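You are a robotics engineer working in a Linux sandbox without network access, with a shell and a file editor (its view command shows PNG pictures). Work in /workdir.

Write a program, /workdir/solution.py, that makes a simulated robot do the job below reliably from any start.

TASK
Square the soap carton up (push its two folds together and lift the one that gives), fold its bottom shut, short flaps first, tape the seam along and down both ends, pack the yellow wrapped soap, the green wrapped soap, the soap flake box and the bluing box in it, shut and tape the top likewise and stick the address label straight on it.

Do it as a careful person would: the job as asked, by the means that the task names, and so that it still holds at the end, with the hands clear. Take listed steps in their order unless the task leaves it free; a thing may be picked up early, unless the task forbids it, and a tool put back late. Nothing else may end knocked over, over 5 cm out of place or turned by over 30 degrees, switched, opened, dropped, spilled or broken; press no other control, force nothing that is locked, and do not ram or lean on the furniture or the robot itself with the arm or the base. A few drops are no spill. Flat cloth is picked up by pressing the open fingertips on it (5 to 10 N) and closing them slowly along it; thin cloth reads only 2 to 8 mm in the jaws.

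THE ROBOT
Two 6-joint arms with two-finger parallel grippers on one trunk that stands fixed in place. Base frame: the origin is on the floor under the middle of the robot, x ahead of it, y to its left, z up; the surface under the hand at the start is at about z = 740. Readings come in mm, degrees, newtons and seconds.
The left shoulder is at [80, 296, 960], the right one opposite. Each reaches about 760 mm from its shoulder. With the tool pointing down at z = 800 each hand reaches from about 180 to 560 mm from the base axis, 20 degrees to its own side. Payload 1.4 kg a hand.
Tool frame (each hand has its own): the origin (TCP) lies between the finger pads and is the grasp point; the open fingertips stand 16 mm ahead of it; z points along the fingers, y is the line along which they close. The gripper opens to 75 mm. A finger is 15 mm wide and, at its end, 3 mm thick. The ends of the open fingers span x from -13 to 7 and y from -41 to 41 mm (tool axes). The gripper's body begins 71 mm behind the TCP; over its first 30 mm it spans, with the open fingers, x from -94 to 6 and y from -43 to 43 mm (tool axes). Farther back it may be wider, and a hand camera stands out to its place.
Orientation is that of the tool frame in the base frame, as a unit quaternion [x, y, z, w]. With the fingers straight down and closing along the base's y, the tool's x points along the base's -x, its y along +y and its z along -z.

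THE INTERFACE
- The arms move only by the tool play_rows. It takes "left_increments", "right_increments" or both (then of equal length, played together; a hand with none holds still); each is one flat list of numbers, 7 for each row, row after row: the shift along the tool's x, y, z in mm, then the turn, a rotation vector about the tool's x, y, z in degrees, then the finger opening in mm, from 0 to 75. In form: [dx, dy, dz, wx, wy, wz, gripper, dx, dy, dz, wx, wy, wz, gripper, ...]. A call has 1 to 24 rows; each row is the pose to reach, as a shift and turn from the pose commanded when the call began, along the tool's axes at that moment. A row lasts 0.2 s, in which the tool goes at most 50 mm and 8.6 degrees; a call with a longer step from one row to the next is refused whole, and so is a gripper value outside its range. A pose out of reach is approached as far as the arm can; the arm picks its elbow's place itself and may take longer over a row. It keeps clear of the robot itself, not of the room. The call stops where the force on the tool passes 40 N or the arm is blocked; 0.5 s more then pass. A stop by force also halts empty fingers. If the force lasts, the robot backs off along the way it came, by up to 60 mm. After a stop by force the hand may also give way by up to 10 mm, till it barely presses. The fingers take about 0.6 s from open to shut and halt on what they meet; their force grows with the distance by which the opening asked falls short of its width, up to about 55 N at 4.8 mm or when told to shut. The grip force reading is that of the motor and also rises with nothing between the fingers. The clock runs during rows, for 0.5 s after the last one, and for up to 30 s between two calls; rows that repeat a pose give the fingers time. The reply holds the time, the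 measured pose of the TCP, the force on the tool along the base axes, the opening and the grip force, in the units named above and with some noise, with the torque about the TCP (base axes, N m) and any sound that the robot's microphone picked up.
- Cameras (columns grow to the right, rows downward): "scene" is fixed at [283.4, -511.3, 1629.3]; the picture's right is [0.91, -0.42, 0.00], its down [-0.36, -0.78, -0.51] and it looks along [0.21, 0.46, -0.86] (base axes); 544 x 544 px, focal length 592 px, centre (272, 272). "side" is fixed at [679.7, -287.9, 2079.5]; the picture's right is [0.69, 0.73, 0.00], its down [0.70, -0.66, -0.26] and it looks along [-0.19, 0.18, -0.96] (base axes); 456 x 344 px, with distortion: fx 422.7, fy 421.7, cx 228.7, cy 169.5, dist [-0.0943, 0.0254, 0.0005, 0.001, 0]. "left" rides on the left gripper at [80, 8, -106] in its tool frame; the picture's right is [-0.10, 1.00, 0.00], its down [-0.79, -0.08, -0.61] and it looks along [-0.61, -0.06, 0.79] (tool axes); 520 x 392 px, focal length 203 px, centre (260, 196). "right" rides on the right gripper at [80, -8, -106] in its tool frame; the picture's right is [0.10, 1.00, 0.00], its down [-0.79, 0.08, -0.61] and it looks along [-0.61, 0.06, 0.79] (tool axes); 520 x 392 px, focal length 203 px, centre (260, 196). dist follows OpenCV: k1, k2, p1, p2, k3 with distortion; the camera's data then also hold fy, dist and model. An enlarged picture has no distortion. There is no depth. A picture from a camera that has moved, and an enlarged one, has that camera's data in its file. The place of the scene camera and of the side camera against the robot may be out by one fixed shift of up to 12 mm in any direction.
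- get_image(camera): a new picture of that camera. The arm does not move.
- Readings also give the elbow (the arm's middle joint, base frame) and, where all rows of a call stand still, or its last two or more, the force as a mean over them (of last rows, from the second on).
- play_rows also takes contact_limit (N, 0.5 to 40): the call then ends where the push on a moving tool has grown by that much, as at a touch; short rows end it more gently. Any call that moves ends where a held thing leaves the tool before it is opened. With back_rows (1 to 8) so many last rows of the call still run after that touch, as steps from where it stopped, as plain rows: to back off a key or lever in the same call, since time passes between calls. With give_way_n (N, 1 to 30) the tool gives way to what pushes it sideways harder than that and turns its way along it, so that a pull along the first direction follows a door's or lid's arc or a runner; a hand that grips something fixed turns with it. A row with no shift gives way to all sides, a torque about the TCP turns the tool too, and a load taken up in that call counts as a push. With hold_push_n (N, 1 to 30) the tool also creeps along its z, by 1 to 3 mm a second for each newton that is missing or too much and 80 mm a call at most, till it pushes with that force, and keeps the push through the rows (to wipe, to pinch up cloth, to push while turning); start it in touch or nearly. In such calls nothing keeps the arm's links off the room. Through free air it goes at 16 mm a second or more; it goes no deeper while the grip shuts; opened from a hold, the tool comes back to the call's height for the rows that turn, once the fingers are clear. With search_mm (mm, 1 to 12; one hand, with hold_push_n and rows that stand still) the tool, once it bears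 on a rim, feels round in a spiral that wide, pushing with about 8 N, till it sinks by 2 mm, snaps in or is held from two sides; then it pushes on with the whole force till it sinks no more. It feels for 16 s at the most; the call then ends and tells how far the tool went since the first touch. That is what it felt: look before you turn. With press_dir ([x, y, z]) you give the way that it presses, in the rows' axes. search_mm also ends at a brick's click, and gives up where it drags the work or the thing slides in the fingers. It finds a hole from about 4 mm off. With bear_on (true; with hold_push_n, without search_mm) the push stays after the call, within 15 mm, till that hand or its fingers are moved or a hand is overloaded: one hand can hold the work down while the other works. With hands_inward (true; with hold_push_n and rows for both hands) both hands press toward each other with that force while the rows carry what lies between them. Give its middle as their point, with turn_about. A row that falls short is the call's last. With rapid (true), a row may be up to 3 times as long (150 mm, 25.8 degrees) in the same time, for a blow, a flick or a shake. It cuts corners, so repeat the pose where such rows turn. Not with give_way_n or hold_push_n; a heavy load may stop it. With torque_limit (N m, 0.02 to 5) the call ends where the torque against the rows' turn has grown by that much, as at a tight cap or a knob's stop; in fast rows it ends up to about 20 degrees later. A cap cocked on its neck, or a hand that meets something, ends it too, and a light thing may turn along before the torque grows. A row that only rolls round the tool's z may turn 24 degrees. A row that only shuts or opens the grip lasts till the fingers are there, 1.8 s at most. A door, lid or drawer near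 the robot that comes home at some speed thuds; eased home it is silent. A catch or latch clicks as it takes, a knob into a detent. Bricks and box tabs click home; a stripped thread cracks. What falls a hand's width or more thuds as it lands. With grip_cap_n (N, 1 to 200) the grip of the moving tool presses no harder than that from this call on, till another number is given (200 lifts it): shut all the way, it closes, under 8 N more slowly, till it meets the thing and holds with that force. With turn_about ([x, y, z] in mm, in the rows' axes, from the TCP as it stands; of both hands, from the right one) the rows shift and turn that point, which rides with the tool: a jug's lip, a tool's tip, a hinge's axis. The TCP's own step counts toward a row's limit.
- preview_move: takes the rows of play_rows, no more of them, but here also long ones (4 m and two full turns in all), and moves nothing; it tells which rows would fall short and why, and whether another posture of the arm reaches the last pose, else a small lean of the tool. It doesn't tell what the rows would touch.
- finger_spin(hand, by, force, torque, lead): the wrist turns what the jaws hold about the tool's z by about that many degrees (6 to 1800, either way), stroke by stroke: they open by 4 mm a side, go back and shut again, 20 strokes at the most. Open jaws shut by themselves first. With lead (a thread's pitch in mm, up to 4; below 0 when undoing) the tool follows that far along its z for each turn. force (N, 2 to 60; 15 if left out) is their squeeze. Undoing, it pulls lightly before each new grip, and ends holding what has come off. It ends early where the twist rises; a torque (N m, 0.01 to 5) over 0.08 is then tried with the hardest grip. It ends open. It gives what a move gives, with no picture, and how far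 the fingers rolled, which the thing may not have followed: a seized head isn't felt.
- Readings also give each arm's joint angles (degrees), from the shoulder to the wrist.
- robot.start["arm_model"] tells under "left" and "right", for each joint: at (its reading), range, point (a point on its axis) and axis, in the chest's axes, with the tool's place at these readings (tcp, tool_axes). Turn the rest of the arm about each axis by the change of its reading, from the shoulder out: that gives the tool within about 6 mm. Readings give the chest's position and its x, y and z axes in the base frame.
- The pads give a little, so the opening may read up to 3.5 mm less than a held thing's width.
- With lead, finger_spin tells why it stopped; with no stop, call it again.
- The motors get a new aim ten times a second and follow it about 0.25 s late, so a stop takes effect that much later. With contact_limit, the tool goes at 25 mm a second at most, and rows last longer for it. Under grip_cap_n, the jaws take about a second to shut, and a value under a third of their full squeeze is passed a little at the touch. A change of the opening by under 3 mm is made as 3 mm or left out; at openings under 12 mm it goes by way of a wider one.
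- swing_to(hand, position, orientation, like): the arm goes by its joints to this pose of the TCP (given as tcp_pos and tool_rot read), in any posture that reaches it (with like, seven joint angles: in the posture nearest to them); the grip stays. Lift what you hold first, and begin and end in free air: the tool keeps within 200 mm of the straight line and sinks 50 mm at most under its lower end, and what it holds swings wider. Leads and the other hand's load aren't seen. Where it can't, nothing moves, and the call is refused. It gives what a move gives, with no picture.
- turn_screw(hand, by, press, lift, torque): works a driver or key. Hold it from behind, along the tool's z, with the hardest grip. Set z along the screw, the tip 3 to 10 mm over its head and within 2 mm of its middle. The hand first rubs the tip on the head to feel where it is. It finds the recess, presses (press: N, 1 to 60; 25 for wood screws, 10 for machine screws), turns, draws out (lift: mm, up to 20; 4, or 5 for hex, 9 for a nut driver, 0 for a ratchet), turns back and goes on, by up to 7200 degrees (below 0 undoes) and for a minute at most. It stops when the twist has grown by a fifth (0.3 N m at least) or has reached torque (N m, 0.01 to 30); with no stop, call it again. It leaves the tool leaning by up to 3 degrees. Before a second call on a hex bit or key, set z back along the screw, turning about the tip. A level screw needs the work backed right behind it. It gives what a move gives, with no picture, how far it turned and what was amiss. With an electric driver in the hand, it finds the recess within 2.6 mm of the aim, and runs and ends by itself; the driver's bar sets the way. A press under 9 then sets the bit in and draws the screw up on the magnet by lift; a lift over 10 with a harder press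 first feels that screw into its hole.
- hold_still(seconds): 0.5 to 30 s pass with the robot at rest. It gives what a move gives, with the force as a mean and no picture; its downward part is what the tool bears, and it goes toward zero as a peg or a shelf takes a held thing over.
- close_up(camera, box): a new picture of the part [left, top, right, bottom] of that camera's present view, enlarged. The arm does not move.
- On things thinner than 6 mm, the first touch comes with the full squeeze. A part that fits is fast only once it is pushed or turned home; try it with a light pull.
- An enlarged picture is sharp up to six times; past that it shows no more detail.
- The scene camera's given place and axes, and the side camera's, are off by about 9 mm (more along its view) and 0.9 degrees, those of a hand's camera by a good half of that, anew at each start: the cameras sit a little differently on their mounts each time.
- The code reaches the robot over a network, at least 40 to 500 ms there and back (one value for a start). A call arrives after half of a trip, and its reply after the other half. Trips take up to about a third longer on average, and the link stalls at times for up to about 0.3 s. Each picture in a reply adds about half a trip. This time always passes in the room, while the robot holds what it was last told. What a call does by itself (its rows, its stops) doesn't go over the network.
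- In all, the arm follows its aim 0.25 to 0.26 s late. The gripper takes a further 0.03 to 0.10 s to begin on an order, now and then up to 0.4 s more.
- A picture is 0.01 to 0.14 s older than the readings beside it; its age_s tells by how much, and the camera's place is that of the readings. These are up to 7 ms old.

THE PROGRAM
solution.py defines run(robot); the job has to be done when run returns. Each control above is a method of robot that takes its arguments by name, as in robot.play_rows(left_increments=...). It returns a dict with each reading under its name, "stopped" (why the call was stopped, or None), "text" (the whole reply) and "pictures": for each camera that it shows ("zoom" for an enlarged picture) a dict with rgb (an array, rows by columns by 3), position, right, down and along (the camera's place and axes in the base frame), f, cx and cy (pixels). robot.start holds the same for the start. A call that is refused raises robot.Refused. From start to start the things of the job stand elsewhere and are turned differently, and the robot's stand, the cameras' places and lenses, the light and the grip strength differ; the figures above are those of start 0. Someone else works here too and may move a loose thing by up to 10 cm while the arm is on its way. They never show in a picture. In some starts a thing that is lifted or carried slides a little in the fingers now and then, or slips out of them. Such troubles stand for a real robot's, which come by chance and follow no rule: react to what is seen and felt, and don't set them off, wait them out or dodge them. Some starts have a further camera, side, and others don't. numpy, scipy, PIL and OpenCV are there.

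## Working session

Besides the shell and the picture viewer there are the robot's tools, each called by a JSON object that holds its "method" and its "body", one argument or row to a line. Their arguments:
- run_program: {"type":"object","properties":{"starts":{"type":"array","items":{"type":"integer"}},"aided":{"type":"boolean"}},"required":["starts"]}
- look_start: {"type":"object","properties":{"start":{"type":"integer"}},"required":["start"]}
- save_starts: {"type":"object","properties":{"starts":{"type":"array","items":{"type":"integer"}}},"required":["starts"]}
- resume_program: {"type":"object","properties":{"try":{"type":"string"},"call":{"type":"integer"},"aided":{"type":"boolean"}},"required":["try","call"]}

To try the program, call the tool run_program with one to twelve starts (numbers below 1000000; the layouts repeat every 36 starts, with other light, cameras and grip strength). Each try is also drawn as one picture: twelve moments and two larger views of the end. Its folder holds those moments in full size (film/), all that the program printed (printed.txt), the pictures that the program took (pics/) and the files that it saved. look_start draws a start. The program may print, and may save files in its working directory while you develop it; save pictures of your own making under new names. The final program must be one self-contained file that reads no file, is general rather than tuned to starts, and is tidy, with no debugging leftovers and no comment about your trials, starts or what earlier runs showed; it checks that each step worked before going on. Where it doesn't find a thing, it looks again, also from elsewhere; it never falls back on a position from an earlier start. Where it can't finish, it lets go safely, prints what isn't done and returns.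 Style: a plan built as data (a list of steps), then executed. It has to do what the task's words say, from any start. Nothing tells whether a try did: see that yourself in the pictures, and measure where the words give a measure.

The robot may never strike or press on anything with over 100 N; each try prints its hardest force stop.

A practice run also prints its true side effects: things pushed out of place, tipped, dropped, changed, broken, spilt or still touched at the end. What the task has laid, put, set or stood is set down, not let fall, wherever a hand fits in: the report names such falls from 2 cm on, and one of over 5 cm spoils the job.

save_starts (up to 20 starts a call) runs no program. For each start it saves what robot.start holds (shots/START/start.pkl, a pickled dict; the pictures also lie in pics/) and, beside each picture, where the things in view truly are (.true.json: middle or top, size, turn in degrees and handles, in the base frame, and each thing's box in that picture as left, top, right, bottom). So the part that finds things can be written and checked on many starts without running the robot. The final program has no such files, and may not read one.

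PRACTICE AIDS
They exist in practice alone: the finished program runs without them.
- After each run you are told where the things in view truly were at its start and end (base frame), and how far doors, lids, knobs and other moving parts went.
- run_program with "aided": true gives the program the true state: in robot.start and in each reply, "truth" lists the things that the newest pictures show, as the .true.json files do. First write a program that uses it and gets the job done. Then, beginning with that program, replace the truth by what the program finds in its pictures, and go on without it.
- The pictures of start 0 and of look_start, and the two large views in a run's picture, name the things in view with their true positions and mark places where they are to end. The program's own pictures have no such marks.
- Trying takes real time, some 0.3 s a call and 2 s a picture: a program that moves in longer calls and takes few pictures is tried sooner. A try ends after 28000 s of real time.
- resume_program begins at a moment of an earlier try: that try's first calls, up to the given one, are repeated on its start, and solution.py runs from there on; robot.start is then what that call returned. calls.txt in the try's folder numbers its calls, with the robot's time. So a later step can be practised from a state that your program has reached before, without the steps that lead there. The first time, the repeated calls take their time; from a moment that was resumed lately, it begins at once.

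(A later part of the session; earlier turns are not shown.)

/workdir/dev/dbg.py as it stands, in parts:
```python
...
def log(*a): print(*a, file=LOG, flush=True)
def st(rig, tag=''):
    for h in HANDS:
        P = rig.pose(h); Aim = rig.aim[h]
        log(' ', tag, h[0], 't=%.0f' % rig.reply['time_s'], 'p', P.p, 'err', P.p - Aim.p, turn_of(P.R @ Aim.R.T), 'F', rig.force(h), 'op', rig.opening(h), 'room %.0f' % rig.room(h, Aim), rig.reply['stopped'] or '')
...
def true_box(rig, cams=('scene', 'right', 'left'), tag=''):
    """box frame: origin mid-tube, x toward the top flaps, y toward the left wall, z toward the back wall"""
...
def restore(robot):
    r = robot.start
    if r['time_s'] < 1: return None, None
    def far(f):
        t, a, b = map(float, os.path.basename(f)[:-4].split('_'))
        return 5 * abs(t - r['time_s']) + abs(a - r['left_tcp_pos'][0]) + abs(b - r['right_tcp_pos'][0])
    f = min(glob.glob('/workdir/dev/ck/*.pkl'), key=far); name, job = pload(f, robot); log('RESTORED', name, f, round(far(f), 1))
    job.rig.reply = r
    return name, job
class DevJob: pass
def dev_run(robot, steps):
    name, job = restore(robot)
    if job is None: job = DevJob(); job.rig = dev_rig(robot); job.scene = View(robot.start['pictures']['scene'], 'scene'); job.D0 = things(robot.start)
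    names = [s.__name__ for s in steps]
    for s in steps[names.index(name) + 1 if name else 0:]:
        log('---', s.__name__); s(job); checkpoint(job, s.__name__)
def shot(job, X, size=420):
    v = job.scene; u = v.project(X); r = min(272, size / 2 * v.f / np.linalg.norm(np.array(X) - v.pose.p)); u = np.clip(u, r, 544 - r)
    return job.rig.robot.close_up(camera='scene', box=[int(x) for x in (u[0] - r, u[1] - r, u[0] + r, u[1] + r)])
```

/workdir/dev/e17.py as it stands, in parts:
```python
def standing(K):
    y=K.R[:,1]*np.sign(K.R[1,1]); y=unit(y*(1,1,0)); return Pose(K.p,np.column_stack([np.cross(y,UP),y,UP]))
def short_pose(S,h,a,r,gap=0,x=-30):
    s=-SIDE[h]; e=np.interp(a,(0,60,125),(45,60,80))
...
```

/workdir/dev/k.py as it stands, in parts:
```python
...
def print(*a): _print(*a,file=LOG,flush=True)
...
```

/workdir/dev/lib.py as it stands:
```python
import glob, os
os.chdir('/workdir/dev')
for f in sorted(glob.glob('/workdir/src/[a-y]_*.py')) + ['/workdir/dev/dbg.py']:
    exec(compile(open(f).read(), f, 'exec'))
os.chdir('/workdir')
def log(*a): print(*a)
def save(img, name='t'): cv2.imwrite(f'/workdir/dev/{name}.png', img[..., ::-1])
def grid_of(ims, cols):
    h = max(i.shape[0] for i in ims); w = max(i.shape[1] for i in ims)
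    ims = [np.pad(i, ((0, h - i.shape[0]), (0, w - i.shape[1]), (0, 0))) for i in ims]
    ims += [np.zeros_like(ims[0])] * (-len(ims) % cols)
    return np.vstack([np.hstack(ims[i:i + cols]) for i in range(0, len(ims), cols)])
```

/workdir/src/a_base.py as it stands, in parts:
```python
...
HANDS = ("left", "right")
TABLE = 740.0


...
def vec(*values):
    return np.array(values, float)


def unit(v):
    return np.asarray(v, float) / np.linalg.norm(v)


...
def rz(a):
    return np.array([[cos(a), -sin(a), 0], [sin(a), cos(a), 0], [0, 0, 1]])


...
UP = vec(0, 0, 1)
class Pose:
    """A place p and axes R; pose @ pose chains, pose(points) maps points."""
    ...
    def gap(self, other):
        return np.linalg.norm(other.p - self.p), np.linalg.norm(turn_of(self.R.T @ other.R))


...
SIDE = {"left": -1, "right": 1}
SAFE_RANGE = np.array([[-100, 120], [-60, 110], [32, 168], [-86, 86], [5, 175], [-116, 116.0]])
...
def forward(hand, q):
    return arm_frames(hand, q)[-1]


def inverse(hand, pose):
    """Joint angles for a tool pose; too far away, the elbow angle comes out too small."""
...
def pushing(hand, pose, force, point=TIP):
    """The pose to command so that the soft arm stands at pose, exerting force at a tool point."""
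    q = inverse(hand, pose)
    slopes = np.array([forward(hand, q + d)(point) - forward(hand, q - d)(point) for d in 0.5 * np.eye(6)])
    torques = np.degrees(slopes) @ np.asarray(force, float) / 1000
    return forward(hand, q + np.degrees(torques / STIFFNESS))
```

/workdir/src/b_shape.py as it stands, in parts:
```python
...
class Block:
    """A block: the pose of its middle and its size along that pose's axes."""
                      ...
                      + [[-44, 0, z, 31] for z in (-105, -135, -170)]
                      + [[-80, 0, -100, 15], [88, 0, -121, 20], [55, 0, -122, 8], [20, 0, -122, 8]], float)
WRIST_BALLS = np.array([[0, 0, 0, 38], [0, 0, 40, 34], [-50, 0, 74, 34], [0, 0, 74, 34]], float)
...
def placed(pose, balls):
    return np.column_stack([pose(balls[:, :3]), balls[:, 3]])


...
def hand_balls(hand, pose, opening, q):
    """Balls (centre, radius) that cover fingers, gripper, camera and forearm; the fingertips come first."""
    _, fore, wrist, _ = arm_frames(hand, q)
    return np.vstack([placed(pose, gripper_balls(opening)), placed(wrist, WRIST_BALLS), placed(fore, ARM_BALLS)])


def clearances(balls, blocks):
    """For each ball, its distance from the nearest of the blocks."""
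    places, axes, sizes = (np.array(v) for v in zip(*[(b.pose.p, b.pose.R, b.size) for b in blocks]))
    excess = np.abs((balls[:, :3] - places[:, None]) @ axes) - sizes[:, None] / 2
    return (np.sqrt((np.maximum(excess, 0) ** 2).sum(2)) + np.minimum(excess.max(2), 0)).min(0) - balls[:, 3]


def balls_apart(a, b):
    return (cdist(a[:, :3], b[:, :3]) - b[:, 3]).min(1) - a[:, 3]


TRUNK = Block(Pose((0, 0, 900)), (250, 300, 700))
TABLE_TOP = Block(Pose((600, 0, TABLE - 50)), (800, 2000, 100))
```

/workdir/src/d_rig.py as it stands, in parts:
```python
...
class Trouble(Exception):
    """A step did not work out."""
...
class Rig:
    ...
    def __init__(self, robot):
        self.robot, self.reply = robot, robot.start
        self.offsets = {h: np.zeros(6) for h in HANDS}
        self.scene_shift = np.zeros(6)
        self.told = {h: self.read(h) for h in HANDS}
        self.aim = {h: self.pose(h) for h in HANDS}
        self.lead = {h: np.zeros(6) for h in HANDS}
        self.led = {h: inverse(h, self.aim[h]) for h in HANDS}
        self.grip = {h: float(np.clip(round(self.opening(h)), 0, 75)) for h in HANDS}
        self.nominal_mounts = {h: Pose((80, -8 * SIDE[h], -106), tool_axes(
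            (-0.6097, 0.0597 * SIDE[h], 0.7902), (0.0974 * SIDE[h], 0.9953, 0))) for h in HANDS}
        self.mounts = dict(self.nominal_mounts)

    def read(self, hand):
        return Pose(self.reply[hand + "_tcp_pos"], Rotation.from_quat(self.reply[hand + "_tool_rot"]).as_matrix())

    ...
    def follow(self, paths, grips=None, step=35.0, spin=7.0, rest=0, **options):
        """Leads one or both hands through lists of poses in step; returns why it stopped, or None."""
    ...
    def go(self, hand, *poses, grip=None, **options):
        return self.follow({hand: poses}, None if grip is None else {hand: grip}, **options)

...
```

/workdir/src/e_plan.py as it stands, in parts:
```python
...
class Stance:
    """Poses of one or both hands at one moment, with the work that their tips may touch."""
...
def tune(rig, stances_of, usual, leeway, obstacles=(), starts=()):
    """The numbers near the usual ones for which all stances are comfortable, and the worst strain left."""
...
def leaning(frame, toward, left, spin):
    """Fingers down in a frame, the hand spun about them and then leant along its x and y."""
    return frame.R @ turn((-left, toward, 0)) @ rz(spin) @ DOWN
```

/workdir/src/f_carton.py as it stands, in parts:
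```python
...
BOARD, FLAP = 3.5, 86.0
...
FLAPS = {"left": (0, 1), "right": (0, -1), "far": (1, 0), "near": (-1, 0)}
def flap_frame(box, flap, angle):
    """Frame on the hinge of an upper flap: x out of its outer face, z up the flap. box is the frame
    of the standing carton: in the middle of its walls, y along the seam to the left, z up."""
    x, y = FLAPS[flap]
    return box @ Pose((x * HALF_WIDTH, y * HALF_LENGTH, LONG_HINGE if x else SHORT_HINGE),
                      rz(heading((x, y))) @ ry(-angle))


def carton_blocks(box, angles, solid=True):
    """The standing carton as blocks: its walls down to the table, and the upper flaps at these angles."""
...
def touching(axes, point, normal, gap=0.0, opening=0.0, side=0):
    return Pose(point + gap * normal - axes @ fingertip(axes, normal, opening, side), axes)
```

View /workdir/dev/t.png

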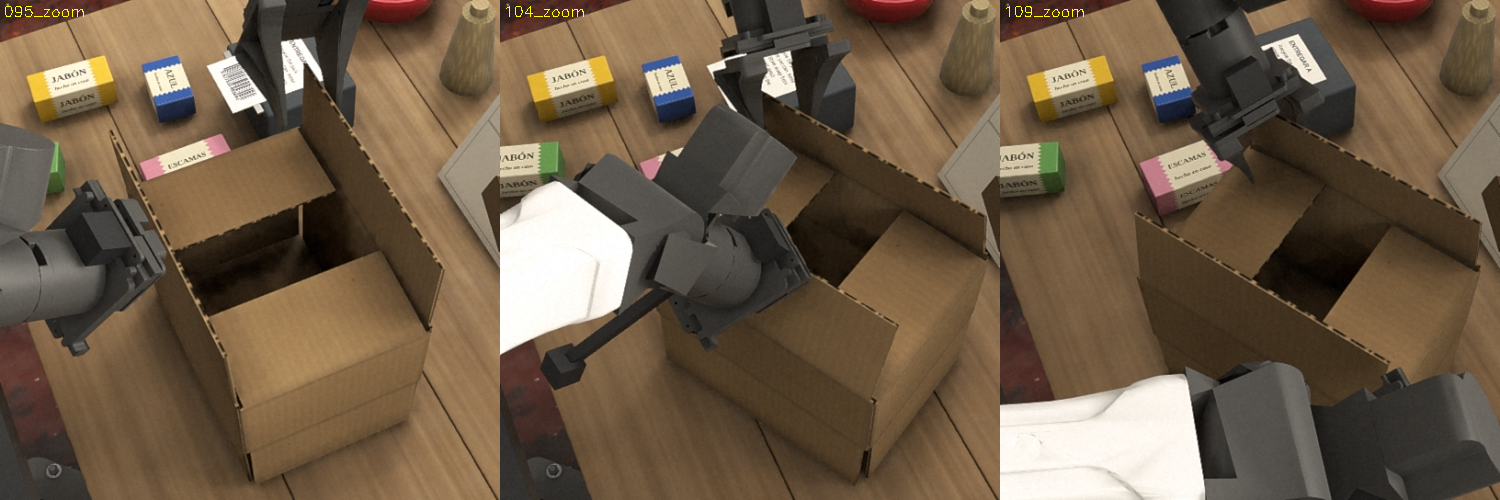

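```bash
cd /workdir
python3 - <<'E'
s=open('/workdir/src/b_shape.py').read()
s=s.replace("[[-80, 0, -100, 15], [88, 0, -121, 20], [55, 0, -122, 8], [20, 0, -122, 8]], float)","[[-80, 0, -100, 15], [88, 0, -121, 19]] + [[x, 0, -122, 6] for x in range(0, 70, 11)], float)")
s=s.replace("TRUNK = Block(Pose((0, 0, 900)), (250, 300, 700))","ROBOT = [Block(Pose((0, 0, 900)), (260, 300, 700)), Block(Pose((0, 0, 920)), (250, 720, 180))]")
open('/workdir/src/b_shape.py','w').write(s)
s=open('/workdir/src/e_plan.py').read()
s=s.replace("[TRUNK]","ROBOT")
s+='''

# ---------------------------------------------------------------- ways through free air

class Space:
    """Tells which joint angles of one arm keep clear of blocks and of the other arm."""

    def __init__(self, rig, hand, blocks, other, opening, held):
        self.hand, self.blocks, self.other = hand, list(blocks) + ROBOT + [TABLE_TOP], other
        self.opening, self.held = opening, held
        self.low, self.high = (SAFE_RANGE + rig.offsets[hand][:, None] + (2, -2)).T
        self.ends = []

    def balls(self, q):
        pose = forward(self.hand, q)
        return np.vstack([hand_balls(self.hand, pose, self.opening, q), placed(pose, self.held)])

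    def room(self, q):
        balls = self.balls(q)
        return min(clearances(balls, self.blocks).min(), balls_apart(balls, self.other).min() - 8)

    def free(self, q):
        """Well clear, or near an end of the way and no closer to things than that end is."""
        return self.room(q) >= min([22] + [room - 1.5 + 0.7 * np.abs(q - end).max() for end, room in self.ends])

    def open_between(self, a, b):
        count = int(np.abs((b - a) * JOINT_REACH).sum() / 14) + 2
        return all(self.free(a + (b - a) * share) for share in (0.5 + 0.618 * np.arange(count)) % 1)

    def way(self, start, goal):
        """Joint angles from start to goal, by way of as few and as near postures as can be found."""
        self.ends = [(q, self.room(q)) for q in (start, goal)]
        if self.open_between(start, goal):
            return [start, goal]
        random = np.random.default_rng(0)
        trees = [[start]], [[goal]]
        for k in range(1500):
            mine, theirs = trees[k % 2], trees[1 - k % 2]
            stem = mine[random.integers(len(mine))]
            spread = random.choice([4, 10, 20]) * vec(0.7, 0.7, 0.7, 1.2, 1.2, 1.5)
            share = random.choice([0, 0.3, 0.5])
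            q = np.clip(stem[-1] + share * (theirs[0][0] - stem[-1]) + random.normal(0, spread), self.low, self.high)
            if self.free(q) and self.open_between(stem[-1], q):
                mine.append(stem + [q])
                for branch in sorted(theirs, key=lambda b: np.abs(b[-1] - q).sum())[:2]:
                    if self.open_between(q, branch[-1]):
                        return self.shortened((mine[-1] + branch[::-1])[::1 - 2 * (k % 2)])
        raise Trouble(f"no free way for the {self.hand} hand")

    def shortened(self, way):
        for _ in range(3):
            for i in range(len(way) - 2, 0, -1):
                if self.open_between(way[i - 1], way[i + 1]):
                    del way[i]
                    continue
                nearer = 0.6 * way[i] + 0.2 * (way[i - 1] + way[i + 1])
                if self.free(nearer) and all(self.open_between(nearer, way[j]) for j in (i - 1, i + 1)):
                    way[i] = nearer
        return way


JOINT_REACH = vec(6, 6, 5, 4, 3, 2)


def row_joints(hand, way, step):
    """Joint angles along a way, one row of motion apart."""
    rows = [way[0]]
    for a, b in zip(way, way[1:]):
        count = int(np.abs(b - a).max() / 0.8) + 1
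        fine = [a + (b - a) * (i + 1) / count for i in range(count)]
        for q in fine[:-1]:
            far, turned = forward(hand, rows[-1]).gap(forward(hand, q))
            if far > 0.8 * step or turned > step / 7:
                rows.append(q)
        rows.append(b)
    return rows


def travel(rig, goals, blocks, grips=None, step=44.0, rest=0):
    """Takes one or both hands through free air to their goals, together where that is safe."""
    grips = grips or {}
    at = {h: inverse(h, rig.pose(h) if h not in goals else rig.aim[h]) for h in HANDS}
    spaces = {h: Space(rig, h, blocks, None, max(rig.grip[h], grips.get(h, 0)), rig.held[h]) for h in HANDS}
    ends = {h: inverse(h, goal) for h, goal in goals.items()}
    order = sorted(goals, key=lambda h: -balls_apart(spaces[h].balls(ends[h]), spaces[OTHER[h]].balls(at[OTHER[h]])).min())
    rows = {}
    for hand in order:
        if rig.room(hand, goals[hand]) < -2:
            raise Trouble(f"out of reach for the {hand} hand")
        spaces[hand].other = spaces[OTHER[hand]].balls(at[OTHER[hand]])
        rows[hand] = row_joints(hand, spaces[hand].way(at[hand], ends[hand]), step)
        at[hand] = ends[hand]
    if len(order) == 2:
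        first, second = order
        for wait in range(0, len(rows[first]) + 3, 3):
            later = rows[second][:1] * wait + rows[second]
            pairs = [(rows[first][min(k, len(rows[first]) - 1)], q) for k, q in enumerate(later + later[-1:] * len(rows[first]))]
            if all(balls_apart(spaces[first].balls(a), spaces[second].balls(b)).min() > 25 for a, b in pairs):
                break
        rows[second] = later
    stopped = rig.follow({h: [forward(h, q) for q in rows[h][1:]] for h in rows}, grips, step=49, spin=8.4, rest=rest)
    if stopped:
        raise Trouble(f"stopped on the way: {stopped}")
'''
open('/workdir/src/e_plan.py','w').write(s)
s=open('/workdir/src/a_base.py').read()
s=s.replace('TABLE = 740.0\n','OTHER = {"left": "right", "right": "left"}\nTABLE = 740.0\n')
open('/workdir/src/a_base.py','w').write(s)
s=open('/workdir/src/d_rig.py').read()
s=s.replace("        self.mounts = dict(self.nominal_mounts)\n","        self.mounts = dict(self.nominal_mounts)\n        self.held = {h: np.zeros((0, 4)) for h in HANDS}\n")
open('/workdir/src/d_rig.py','w').write(s)
s=open('/workdir/dev/dbg.py').read()
s=s.replace("    job.rig.reply = r\n","    job.rig.reply = r\n    if not hasattr(job.rig,'held'): job.rig.held = {h: np.zeros((0, 4)) for h in HANDS}\n")
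s+='''def standing(K):
    y = K.R[:, 1] * np.sign(K.R[1, 1]); y = unit(y * (1, 1, 0)); return Pose(K.p, np.column_stack([np.cross(y, UP), y, UP]))
'''
open('/workdir/dev/dbg.py','w').write(s)
E
cat >> src/f_carton.py <<'E'


def on_flap(box, flap, angle, radius, along, axes, gap=0.0, opening=0.0, side=0):
    """The hand with a fingertip on the outer face of a flap; along counts toward the box's x or y."""
    frame = flap_frame(box, flap, angle)
    point = frame((BOARD / 2, 0, radius)) + along * box.R[:, 1 if FLAPS[flap][0] else 0]
    return touching(axes, point, frame.R[:, 0], gap, opening, side)


def flap_push(box, flap, angle, radius):
    """The force that a flap takes, this far from its hinge, on its way to being shut."""
    moment = (290 if FLAPS[flap][0] else 205) * min(1.0, 0.1 + angle / 60)
    return -moment / radius * flap_frame(box, flap, angle).R[:, 0]


def blend(x, at, knots):
    """Numbers between rows of x, which hold at the knots."""
    return np.array([np.interp(at, knots, column) for column in np.reshape(x, (len(knots), -1)).T])
E
cat > dev/fl.py <<'E'
def short_plan(rig,box,obstacles=()):
    out={}
    for h in HANDS:
        s=-SIDE[h]
        def pose(x,a,gap=0,h=h,s=s):
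            toward,left,spin=blend(x[:9],a,(0,70,131))
            return on_flap(box,h,a,np.interp(a,(0,90),(66,58)),x[9],leaning(box,toward,s*left,spin),gap,75,-s)
        def f(x,pose=pose,h=h):
            return [Stance({h:pose(x,a,g)},carton_blocks(box,{'far':0,'near':0,h:a},solid=False),{h:75}) for a,g in ((0,15),(0,0),(35,0),(70,0),(100,0),(131,0))]
        x,w=tune(rig,f,[0,25,0, 0,15,0, 0,0,0, -35],[15,15,20,12,12,12,8,3,3,10],obstacles); log('short',h,x,round(w,1))
        out[h]=functools.partial(pose,x)
    return out
def fold_short(rig,box,crease):
    P=short_plan(rig,box); blocks=carton_blocks(box,dict.fromkeys(FLAPS,0))
    travel(rig,{h:P[h](0,20) for h in HANDS},blocks,{h:75 for h in HANDS})
    push=lambda h,a: pushing(h,P[h](a),flap_push(box,h,a,60),vec(0,SIDE[h]*39,14))
    rig.follow({h:[push(h,a) for a in np.linspace(0,131,14)] for h in HANDS},step=20,rest=1); true_box(rig,tag='131'); st(rig)
    rig.follow({h:[P[h](131)] for h in HANDS},{h:crease for h in HANDS},rest=8); true_box(rig,tag='pinch'); st(rig)
    rig.follow({h:[P[h](131)] for h in HANDS},{h:75 for h in HANDS},rest=2)
    rig.follow({h:[P[h](a) for a in (115,100,85,70)] for h in HANDS},step=25,rest=1); true_box(rig,tag='off')
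def far_plan(rig,box,obstacles=()):
    def poses(x,a,gap=0):
        wall=flap_frame(box,'near',0)
        return {'left':on_flap(box,'far',a,64,x[6],leaning(box,*blend(x[:6],a,(0,90))),gap),
                'right':touching(leaning(box,*x[7:10]),wall((BOARD/2,-x[6],-12)),wall.R[:,0],gap)}
    f=lambda x:[Stance(poses(x,a,g),carton_blocks(box,dict(far=a,near=0,left=90,right=90))) for a,g in ((0,15),(0,0),(45,0),(90,0))]
    x,w=tune(rig,f,[25,45,-30, 15,30,-30, 60, -50,-15,0],[15,20,40,15,20,40,10,15,20,30],obstacles); log('far',x,round(w,1))
    return functools.partial(poses,x),x[6]
def near_plan(rig,box,left,obstacles=()):
    def pose(x,a,gap=0,flat=0):
        toward,lf,spin=blend(x[:6],a,(0,90))
        return on_flap(box,'near',a,63,x[6],leaning(box,toward*(1-flat),lf,spin*(1-flat)+90*flat),gap,45,1)
    def hold(x,gap=0): return on_flap(box,'far',90,63,min(x[7],100),leaning(box,0,x[8],-90),gap,45,1)
    def f(x):
        W=lambda a: carton_blocks(box,dict(far=90,near=a))
        return [Stance({'left':left,'right':pose(x,a,g,k)},W(a),{'right':45}) for a,g,k in ((0,15,0),(0,0,0),(45,0,0),(90,0,0),(90,0,1))]+[Stance({'left':hold(x),'right':pose(x,90,0,1)},W(90),{'left':45,'right':45})]
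    x,w=tune(rig,f,[-35,-25,90, -10,-25,90, -30, 92,38],[15,20,10,10,15,5,20,5,10],obstacles); log('near',x,round(w,1))
    return functools.partial(pose,x),functools.partial(hold,x)
def fold_long(job,box):
    rig=job.rig
    P,y=far_plan(rig,box); blocks=carton_blocks(box,dict(far=0,near=0,left=88,right=88))
    travel(rig,P(0,18),blocks,{h:0 for h in HANDS})
    def push(a):
        p=P(a); F=flap_push(box,'far',a,64); H=-(F@box.R[:,0])*box.R[:,0]
        return {'left':pushing('left',p['left'],F-0.3*np.linalg.norm(F)*flap_frame(box,'far',a).R[:,2]*(a<60)),'right':pushing('right',p['right'],.7*H)}
    for a0,a1 in ((0,30),(30,60),(60,90)):
        ps=[push(a) for a in np.linspace(a0,a1,4)]
        rig.follow({h:[p[h] for p in ps] for h in HANDS},step=15,rest=1); K,D=true_box(rig,tag=a1); st(rig)
    rig.follow({'left':[pushing('left',P(90)['left'],-11*UP)],'right':[P(90,20)['right']]},rest=1); K,D=true_box(rig,tag='B'); shot(job,K.p+vec(0,0,60))
    Q,hold=near_plan(rig,box,P(90)['left'])
    travel(rig,{'right':Q(0,15)},carton_blocks(box,dict(far=90,near=0)),{'right':45})
    pt=vec(0,23,14)
    for a0,a1 in ((0,45),(45,90)):
        rig.go('right',*[pushing('right',Q(a),flap_push(box,'near',a,63)-UP*min(2,a/15),pt) for a in np.linspace(a0,a1,6)],step=15,rest=1); true_box(rig,tag=a1); st(rig)
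    rig.go('right',pushing('right',Q(90,0,1),-12*UP),step=10,spin=4,rest=1); true_box(rig,tag='right straddles'); shot(job,K.p+vec(0,0,60))
    rig.go('left',P(90,25)['left'])
    travel(rig,{'left':hold(20)},carton_blocks(box,dict(far=90,near=90)),{'left':45})
    rig.go('left',hold(0),pushing('left',hold(0),-12*UP),step=15,rest=1)
    rig.go('right',Q(90,40,1),rest=1); true_box(rig,tag='left straddles'); st(rig); shot(job,K.p+vec(0,0,60)); job.hold=hold(0)
E
cat > dev/p2.py <<'E'
exec(open('/workdir/dev/lib.py').read()); exec(open('/workdir/dev/fl.py').read())
class R0: offsets={h:np.zeros(6) for h in HANDS}
rig=R0()
for c in [(427,-95,2),(430,-150,30),(430,-220,30),(430,-300,30)]:
    box=Pose((c[0],c[1],876.5),rz(c[2])); t=time.time(); print(c)
    short_plan(rig,box); P,y=far_plan(rig,box); near_plan(rig,box,P(90)['left']); print(round(time.time()-t,1))
print(leaning(Pose(),0,0,90), leaning(Pose(),0,0,0))
E
python3 dev/p2.py
```

```text
(427, -95, 2)
short left [  0.   25.    0.    0.   15.    0.    4.5   5.2  -1.8 -37.1] 0.9
short right [ -6.1  25.   -0.4   0.   15.    0.    5.3  -0.8  -0.2 -36.9] 0.4
far [ 16.3  74.4  67.   16.3  48.8   1.5  70.2 -45.1 -46.3  54.6] 4.5
near [-35. -25.  90. -10. -25.  90. -30.  92.  38.] 1.2
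2.8
(430, -150, 30)
short left [ -0.   25.   -0.    4.   11.5  -1.4   7.    1.9   0.8 -39.4] 1.0
short right [-23.8  10.9   0.   -9.8  10.3  -0.2   4.1  -2.1   0.1 -35.4] 0.8
far [ 17.1  44.3 -24.5  15.   30.  -30.   61.6 -47.8   0.1  58.9] 0.6
near [-35.7 -11.3  84.1 -10.   -3.2  90.1 -53.2  92.1  39.2] 0.5
3.3
(430, -220, 30)
short left [ 19.2  19.7  -4.6   4.9  19.4  -0.3  -5.3   8.8   0.9 -36.7] 0.5
short right [-23.5   2.3  -5.  -11.    8.8   0.2   4.9  -1.3   0.  -36.3] 0.9
far [ 15.8  48.  -11.7  17.4  37.8 -43.5  60.9 -53.1 -21.8  31.4] 1.0
near [-26.8   7.4  74.2  -6.5   8.3  84.7 -71.7  98.8  27.3] 8.9
4.7
(430, -300, 30)
short left [ 31.4  20.6  21.   16.9  30.7  15.6   0.5  22.2   3.2 -36.7] 2.6
short right [-10.6 -13.2  32.4 -11.4   3.5   0.5   4.7  -1.7   0.  -36. ] 4.2
far [  9.4  48.5  25.  -10.2  34.   21.7  66.5 -59.1 -12.   23.3] 1.8
near [-19.7  -8.1  55.   13.3  14.4  82.7 -50.3  97.6  39.8] 17.9
2.8
[[-0. -1.  0.]
 [-1.  0.  0.]
 [-0.  0. -1.]] [[-1.  0.  0.]
 [ 0.  1.  0.]
 [-0.  0. -1.]]
```

```bash
cd /workdir && cat > dev/e21.py <<'E'
def s_flip1(job): pass
def s_short(job):
    K,D=true_box(job.rig); fold_short(job.rig,standing(K),21)
def s_long(job):
    K,D=true_box(job.rig); fold_long(job,standing(K))
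def run(robot): dev_run(robot,[s_flip1,s_short,s_long])
E
./mk dev/fl.py dev/e21.py
```

```text
15:46:39
```

{"method": "resume_program", "body": {
  "try": "029_start0",
  "call": 40,
  "aided": true
}}

```text
start 0: the program ran to its end; ended at 151 s after 38 calls; force stops 0; side effects: soap carton left bottom is still touched; soap carton front bottom is still touched; picture: runs/034_start0/film.png
truly, at the start (base frame, mm): soap carton middle [400.0, -65.0, 742.0], turned -90.0 degrees; wrapped soap middle [345.0, 318.0, 759.0], turned -5.0 degrees; soap carton inside top [355.0, -65.0, 828.0], turned -90.0 degrees; wrapped soap middle [252.0, 228.0, 759.0], turned -19.0 degrees; soap flake box middle [425.0, 140.0, 759.0], turned 0.0 degrees; bluing box middle [449.0, 272.0, 756.0], turned -96.0 degrees; address label middle [545.0, 195.0, 815.0], turned -90.0 degrees; soap carton left bottom flap middle [310.0, -30.0, 749.0], turned to 0.0 degrees (shut 90.0, open 0.0); soap carton front bottom flap middle [306.0, -65.0, 742.0], turned to 0.0 degrees (shut 90.0, open 0.0); soap carton left wall middle [400.0, -30.0, 749.0], turned to 2.0 degrees (shut 90.0, open 0.0); soap carton left top flap middle [490.0, -30.0, 749.0], turned to 0.0 degrees (shut 90.0, open 0.0); soap carton back bottom flap middle [306.0, -235.0, 752.0], turned to 0.0 degrees (shut 90.0, open 0.0); soap carton front top flap middle [494.0, -65.0, 742.0], turned to 0.0 degrees (shut 90.0, open 0.0); soap carton back wall middle [400.0, -235.0, 752.0], turned to 178.0 degrees (shut 90.0, open 0.0); soap carton right bottom flap middle [310.0, -270.0, 745.0], turned to -0.0 degrees (shut 90.0, open 0.0); label feeder middle [571.0, 195.0, 777.0], turned -90.0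 degrees
truly, at the end (base frame, mm): soap carton middle [353.0, -125.0, 876.0], turned -85.0 degrees; wrapped soap middle [345.0, 318.0, 759.0], turned -5.0 degrees; soap carton inside top [439.0, -118.0, 921.0], turned -85.0 degrees; wrapped soap middle [252.0, 228.0, 759.0], turned -19.0 degrees; soap flake box middle [425.0, 140.0, 759.0], turned 0.0 degrees; bluing box middle [449.0, 272.0, 756.0], turned -96.0 degrees; address label middle [545.0, 195.0, 815.0], turned -90.0 degrees; soap carton front bottom flap middle [380.0, -123.0, 960.0], turned to 39.6 degrees (shut 90.0, open 0.0); soap carton left bottom flap middle [431.0, -42.0, 924.0], turned to 88.4 degrees (shut 90.0, open 0.0); soap carton left wall middle [429.0, 1.0, 876.0], turned to 88.2 degrees (shut 90.0, open 0.0); soap carton right bottom flap middle [447.0, -199.0, 926.0], turned to 86.9 degrees (shut 90.0, open 0.0); soap carton back bottom flap middle [514.0, -116.0, 969.0], turned to 15.9 degrees (shut 90.0, open 0.0); soap carton right wall middle [450.0, -242.0, 876.0], turned to 88.2 degrees (shut 90.0, open 0.0); soap carton left top flap middle [429.0, 1.0, 787.0], turned to -0.0 degrees (shut 90.0, open 0.0); soap carton back wall middle [526.0, -115.0, 876.0], turned to 91.8 degrees (shut 90.0, open 0.0); soap carton front top flap middle [355.0, -125.0, 783.0], turned to 3.2 degrees (shut 90.0, open 0.0)
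truly, parts that move: soap carton left bottom flap turns from 90 (shut) to 0 (open) degrees: 0 at the start, 0 to 156.1 on the way, 88.4 at the end; soap carton front bottom flap turns from 90 (shut) to 0 (open) degrees: 0 at the start, -1.5 to 74 on the way, 39.6 at the end; soap carton left wall turns from 90 (shut) to 0 (open) degrees: 2 at the start, 2 to 89.7 on the way, 88.2 at the end; soap carton left top flap turns from 90 (shut) to 0 (open) degrees: 0 at the start, 0 to 0 on the way, -0 at the end; soap carton back bottom flap turns from 90 (shut) to 0 (open) degrees: 0 at the start, -1.4 to 26.1 on the way, 15.9 at the end; soap carton front top flap turns from 90 (shut) to 0 (open) degrees: 0 at the start, -2.9 to 15.3 on the way, 3.2 at the end; soap carton back wall turns from 90 (shut) to 0 (open) degrees: 178 at the start, 90.3 to 178 on the way, 91.8 at the end; soap carton right bottom flap turns from 90 (shut) to 0 (open) degrees: -0 at the start, -0 to 155.6 on the way, 86.9 at the end
```

```bash
cd /workdir && ./last 3 500 zoom 3; cat $(ls -d runs/*| tail -1)/calls.txt | grep hold | tail -2
```

```text
15:48:59
runs/034_start0
RESTORED s_flip1 /workdir/dev/ck/78.60_410_403.pkl 0.4
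--- s_short
  BOX  [428.5 -96.5 876. ] top [   0.    0. -100.] left [ -1. 100.   0.] walls 83.3 {'rbf': 1.5}
short left [  0.   25.    0.    0.   15.    0.    3.9   5.6  -1.9 -36.6] 1.0
short right [ -5.3  25.1  -0.3   0.   15.    0.    5.3  -0.8  -0.2 -36.8] 0.4
  BOX 131 [429. -97. 876.] top [   0.    0. -100.] left [ -2. 100.   0.] walls 87.8 {'fbf': -1.5, 'ftf': 1.1, 'lbf': 124.2, 'rbf': 130.0}
   l t=88 p [391.8  16.4 901.4] err [  0.2 -18.3  12.6] [-4.7 -0.9 -0.1] F [-3.2 -0.7  1.2] op 75.1 room 6 
   r t=88 p [ 394.2 -212.5  904.5] err [ 0.5 10.5  7.3] [ 3.3 -0.7 -0.5] F [-3.6  0.1  1.2] op 74.7 room 12 
STOP ['stopped in row 4 (left hand): the held thing left the tool; the commanded pose is now the measured one']
  BOX pinch [428.  -97.8 876.8] top [   0.    0. -100.] left [ -2. 100.   0.] walls 87.9 {'fbf': -1.4, 'lbf': 156.1, 'rbf': 155.6}
   l t=91 p [392.   18.6 901.1] err [0. 0. 0.] [0. 0. 0.] F [ 0.   0.8 -0.8] op 20.4 room 7 stopped in row 4 (left hand): the held thing left the tool; the commanded pose is now the measured one
   r t=91 p [ 391.8 -210.7  905.5] err [0. 0. 0.] [0. 0. 0.] F [-1.6 -1.1 -0.6] op 19.2 room 11 stopped in row 4 (left hand): the held thing left the tool; the commanded pose is now the measured one
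  BOX off [428.  -97.8 876. ] top [   0.    0. -100.] left [ -2. 100.   0.] walls 87.9 {'bbf': -1.4, 'fbf': -1.4, 'lbf': 87.6, 'rbf': 87.4}
CHECKPOINT s_short t=96.60
--- s_long
  BOX  [428.  -97.8 876. ] top [   0.    0. -100.] left [ -2. 100.   0.] walls 87.9 {'bbf': -1.4, 'fbf': -1.4, 'lbf': 87.6, 'rbf': 87.4}
far [ 15.6  74.4  74.2  17.6  52.7   3.3  78.8 -42.  -46.8  61.8] 5.8
  BOX 30 [426. -98. 876.] top [   0.    0. -100.] left [ -2. 100.   0.] walls 87.9 {'bbf': 10.7, 'fbf': -1.4, 'ftf': 2.1, 'lbf': 87.5, 'rbf': 87.6}
   l t=112 p [ 489.7    2.9 1034.1] err [ 6.9  8.9 59. ] [-9.2 -3.5  0.2] F [3.1 3.1 7.9] op 0.0 room 21 
   r t=112 p [334.6 -32.2 924.5] err [ 0.3  0.6 -1.2] [-0.2  0.5 -0. ] F [-1.4 -1.3 -0.5] op 0.0 room 19 
  BOX 60 [ 426.2 -107.5  876. ] top [   0.    0. -100.] left [ -1. 100.   0.] walls 87.7 {'bbf': 26.1, 'fbf': -1.4, 'ftf': 1.3, 'lbf': 87.5, 'rbf': 88.4}
   l t=115 p [ 459.3   -5.1 1019.2] err [ 4.3 -0.5 73.4] [-12.2  -2.    0.2] F [ 0.7  3.5 11.3] op 0.0 room 17 
   r t=115 p [335.  -31.4 926. ] err [0.9 1.3 0.6] [ 0.1  0.1 -0. ] F [-1.3 -0.4 -0.3] op 0.0 room 19 
  BOX 90 [ 446.4 -117.9  876. ] top [   0.    0. -100.] left [  4. 100.   0.] walls 87.8 {'bbf': 17.7, 'fbf': -1.3, 'lbf': 103.8, 'rbf': 88.1}
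   l t=118 p [448.1  -6.  932.8] err [-2.8 -5.7 19. ] [-3.2  0.8 -0.1] F [-8.2  1.5  1.9] op 0.0 room 14 
   r t=118 p [328.4 -29.8 920.9] err [1.1 1.6 1. ] [ 0.3  0.1 -0.1] F [-0.7 -0.8  2. ] op 0.0 room 18 
  BOX B [ 446.7 -117.9  876. ] top [   0.    0. -100.] left [  4. 100.   0.] walls 87.8 {'bbf': 17.7, 'fbf': -1.3, 'lbf': 104.8, 'rbf': 88.1}
near [-35. -25.  90. -10. -25.  90. -30.  92.  38.] 0.9
  BOX 45 [ 457. -120.  876.] top [   0.    0. -100.] left [  2. 100.   0.] walls 87.7 {'bbf': 17.7, 'fbf': 39.4, 'ftf': -2.9, 'lbf': 106.6, 'rbf': 88.2}
   l t=132 p [455.8  -6.6 929.1] err [  3.8 -17.2  51.3] [-9.8 -1.4  0.1] F [ 1.3 -0.6 12.2] op 0.0 room 15 
   r t=132 p [ 408.1 -137.9  998.9] err [ 4.9 -0.1 13.5] [ 1.3 -2.4 -0.2] F [-4.5 -1.7  3.5] op 45.1 room 41 
  BOX 90 [ 456.5 -120.   876. ] top [   0.    0. -100.] left [  2. 100.   0.] walls 87.7 {'bbf': 17.7, 'fbf': 72.7, 'ftf': -2.5, 'lbf': 107.3, 'rbf': 88.2}
   l t=135 p [455.3  -6.4 928.8] err [  3.3 -17.   51. ] [-9.8 -1.5 -0.1] F [ 2.3  0.  11.2] op 0.0 room 15 
   r t=135 p [ 436.1 -137.6  963.3] err [22.5  1.  34.8] [ 1.5 -7.6 -0.5] F [-3.4 -1.8 10.4] op 45.1 room 31 
  BOX right straddles [ 454.5 -120.   876. ] top [   0.    0. -100.] left [  3. 100.   0.] walls 88.2 {'bbf': 17.7, 'fbf': 74.0, 'ftf': -2.1, 'lbf': 108.4, 'rbf': 88.3}
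STOP ['stopped in row 3 (right hand): the held thing left the tool; the commanded pose is now the measured one']
  BOX left straddles [ 439.5 -120.2  876. ] top [   0.    0. -100.] left [ -9. 100.   0.] walls 88.2 {'bbf': 15.9, 'fbf': 39.5, 'ftf': 3.2, 'lbf': 88.4, 'rbf': 86.9}
   l t=148 p [451.9   4.8 944.5] err [ 48.8 -22.3  50.8] [ -8.7 -13.4   0.5] F [0.8 0.6 0.4] op 45.5 room 31 stopped in row 3 (right hand): the held thing left the tool; the commanded pose is now the measured one
   r t=148 p [ 389.7 -138.2  943.3] err [0. 0. 0.] [0. 0. 0.] F [3.7 1.3 2.2] op 44.8 room 8 stopped in row 3 (right hand): the held thing left the tool; the commanded pose is now the measured one
CHECKPOINT s_long t=150.80
50 96.6 s hold_still
78 150.8 s hold_still
```

View /workdir/dev/t.png

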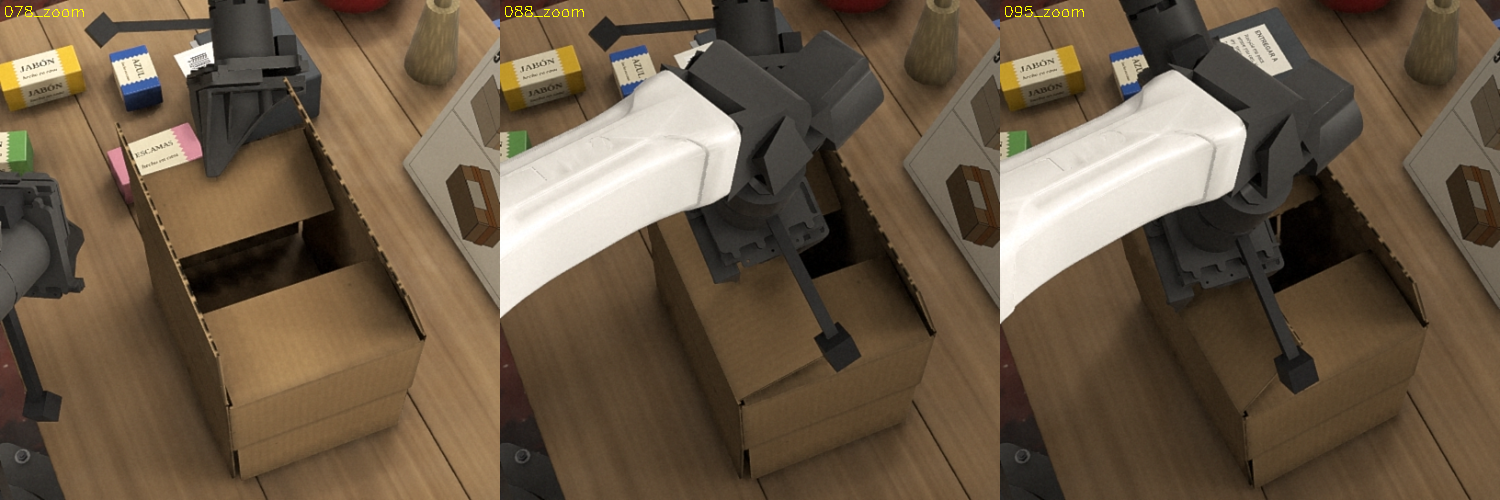

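```bash
cd /workdir
cat dev/truth.py; cat dev/map.py; python3 dev/map.py
```

```text
import json,glob
def truth(i):
    out=[];seen=set()
    for f in sorted(glob.glob(f'/workdir/shots/{i}/pics/*.true.json')):
        for t in json.load(open(f))['things']:
            k=(t['name'],tuple(t.get('centre',t.get('top',[]))))
            if k in seen: continue
            seen.add(k); out.append(t)
    return out
if __name__=='__main__':
    names=set()
    for i in range(36):
        T=truth(i)
        s=f'{i:2d} '
        for t in T: names.add(t['name'])
        for n in ['soap carton','tape gun','label feeder','address label']:
            for t in T:
                if t['name']==n: s+=f"| {n[:6]} {t['centre']} {t['yaw']} {t['size'] if n!='label feeder' else ''}"
        print(s.replace('.0',''))
    print(names)
    for t in truth(3): 
        t.pop('box',0); print(t)
exec(open('/workdir/dev/lib.py').read())
import sys; sys.path.insert(0,'dev')
from truth import truth as TR
ims=[]
def px(p): return (int((480-p[1])*.33),int((900-p[0])*.33))
for i in range(36):
    im=np.full((250,390,3),255,np.uint8); T=TR(i)
    for x in range(200,900,100): cv2.line(im,px((x,480)),px((x,-700)),(225,225,225))
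    for y in range(-600,500,100): cv2.line(im,px((150,y)),px((900,y)),(225,225,225) if y else (150,150,150))
    def rect(c,s,yaw,col,t=1):
        P=Pose((*c[:2],0),rz(yaw)); pts=P([[a*s[0]/2,b*s[1]/2,0] for a,b in ((1,1),(1,-1),(-1,-1),(-1,1))]); cv2.polylines(im,[np.array([px(p) for p in pts])],True,col,t)
    D={t['name']:t for t in T}
    C=None
    if 'soap carton' in D: c=D['soap carton']; C=Pose((*c['centre'][:2],0),rz(c['yaw']+90))
    else:
        for k,v in (('soap carton left wall',35),('soap carton back wall',-170),('soap carton right wall',-205)):
            if k in D: t=D[k]; R=rz(heading(-np.array(t['axis']))); C=Pose((*t['centre'][:2],0),R)@Pose((0,-v,0))
    if C: rect(C((0,-85,0)),(274,410),heading(C.R[:,0]),(160,100,0),2); rect(C.p,(101,240),heading(C.R[:,0]),(160,100,0))
    for t in T:
        n=t['name']
        if n=='address label':
            L=Pose((*t['centre'][:2],0),rz(t['yaw'])); rect(t['centre'],t['size'],t['yaw'],(0,0,255)); rect(L((0,25.5,0)),(120,118),t['yaw'],(0,0,0),2)
        elif 'carton' not in n and 'size' in t and n!='label feeder': rect(t['centre'],t['size'],t['yaw'],(255,0,0) if 'gun' in n else (0,150,0))
    cv2.putText(im,str(i),(3,16),0,.5,(0,0,0)); cv2.rectangle(im,(0,0),(389,249),(0,0,0)); ims.append(im)
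save(grid_of(ims,5))
```

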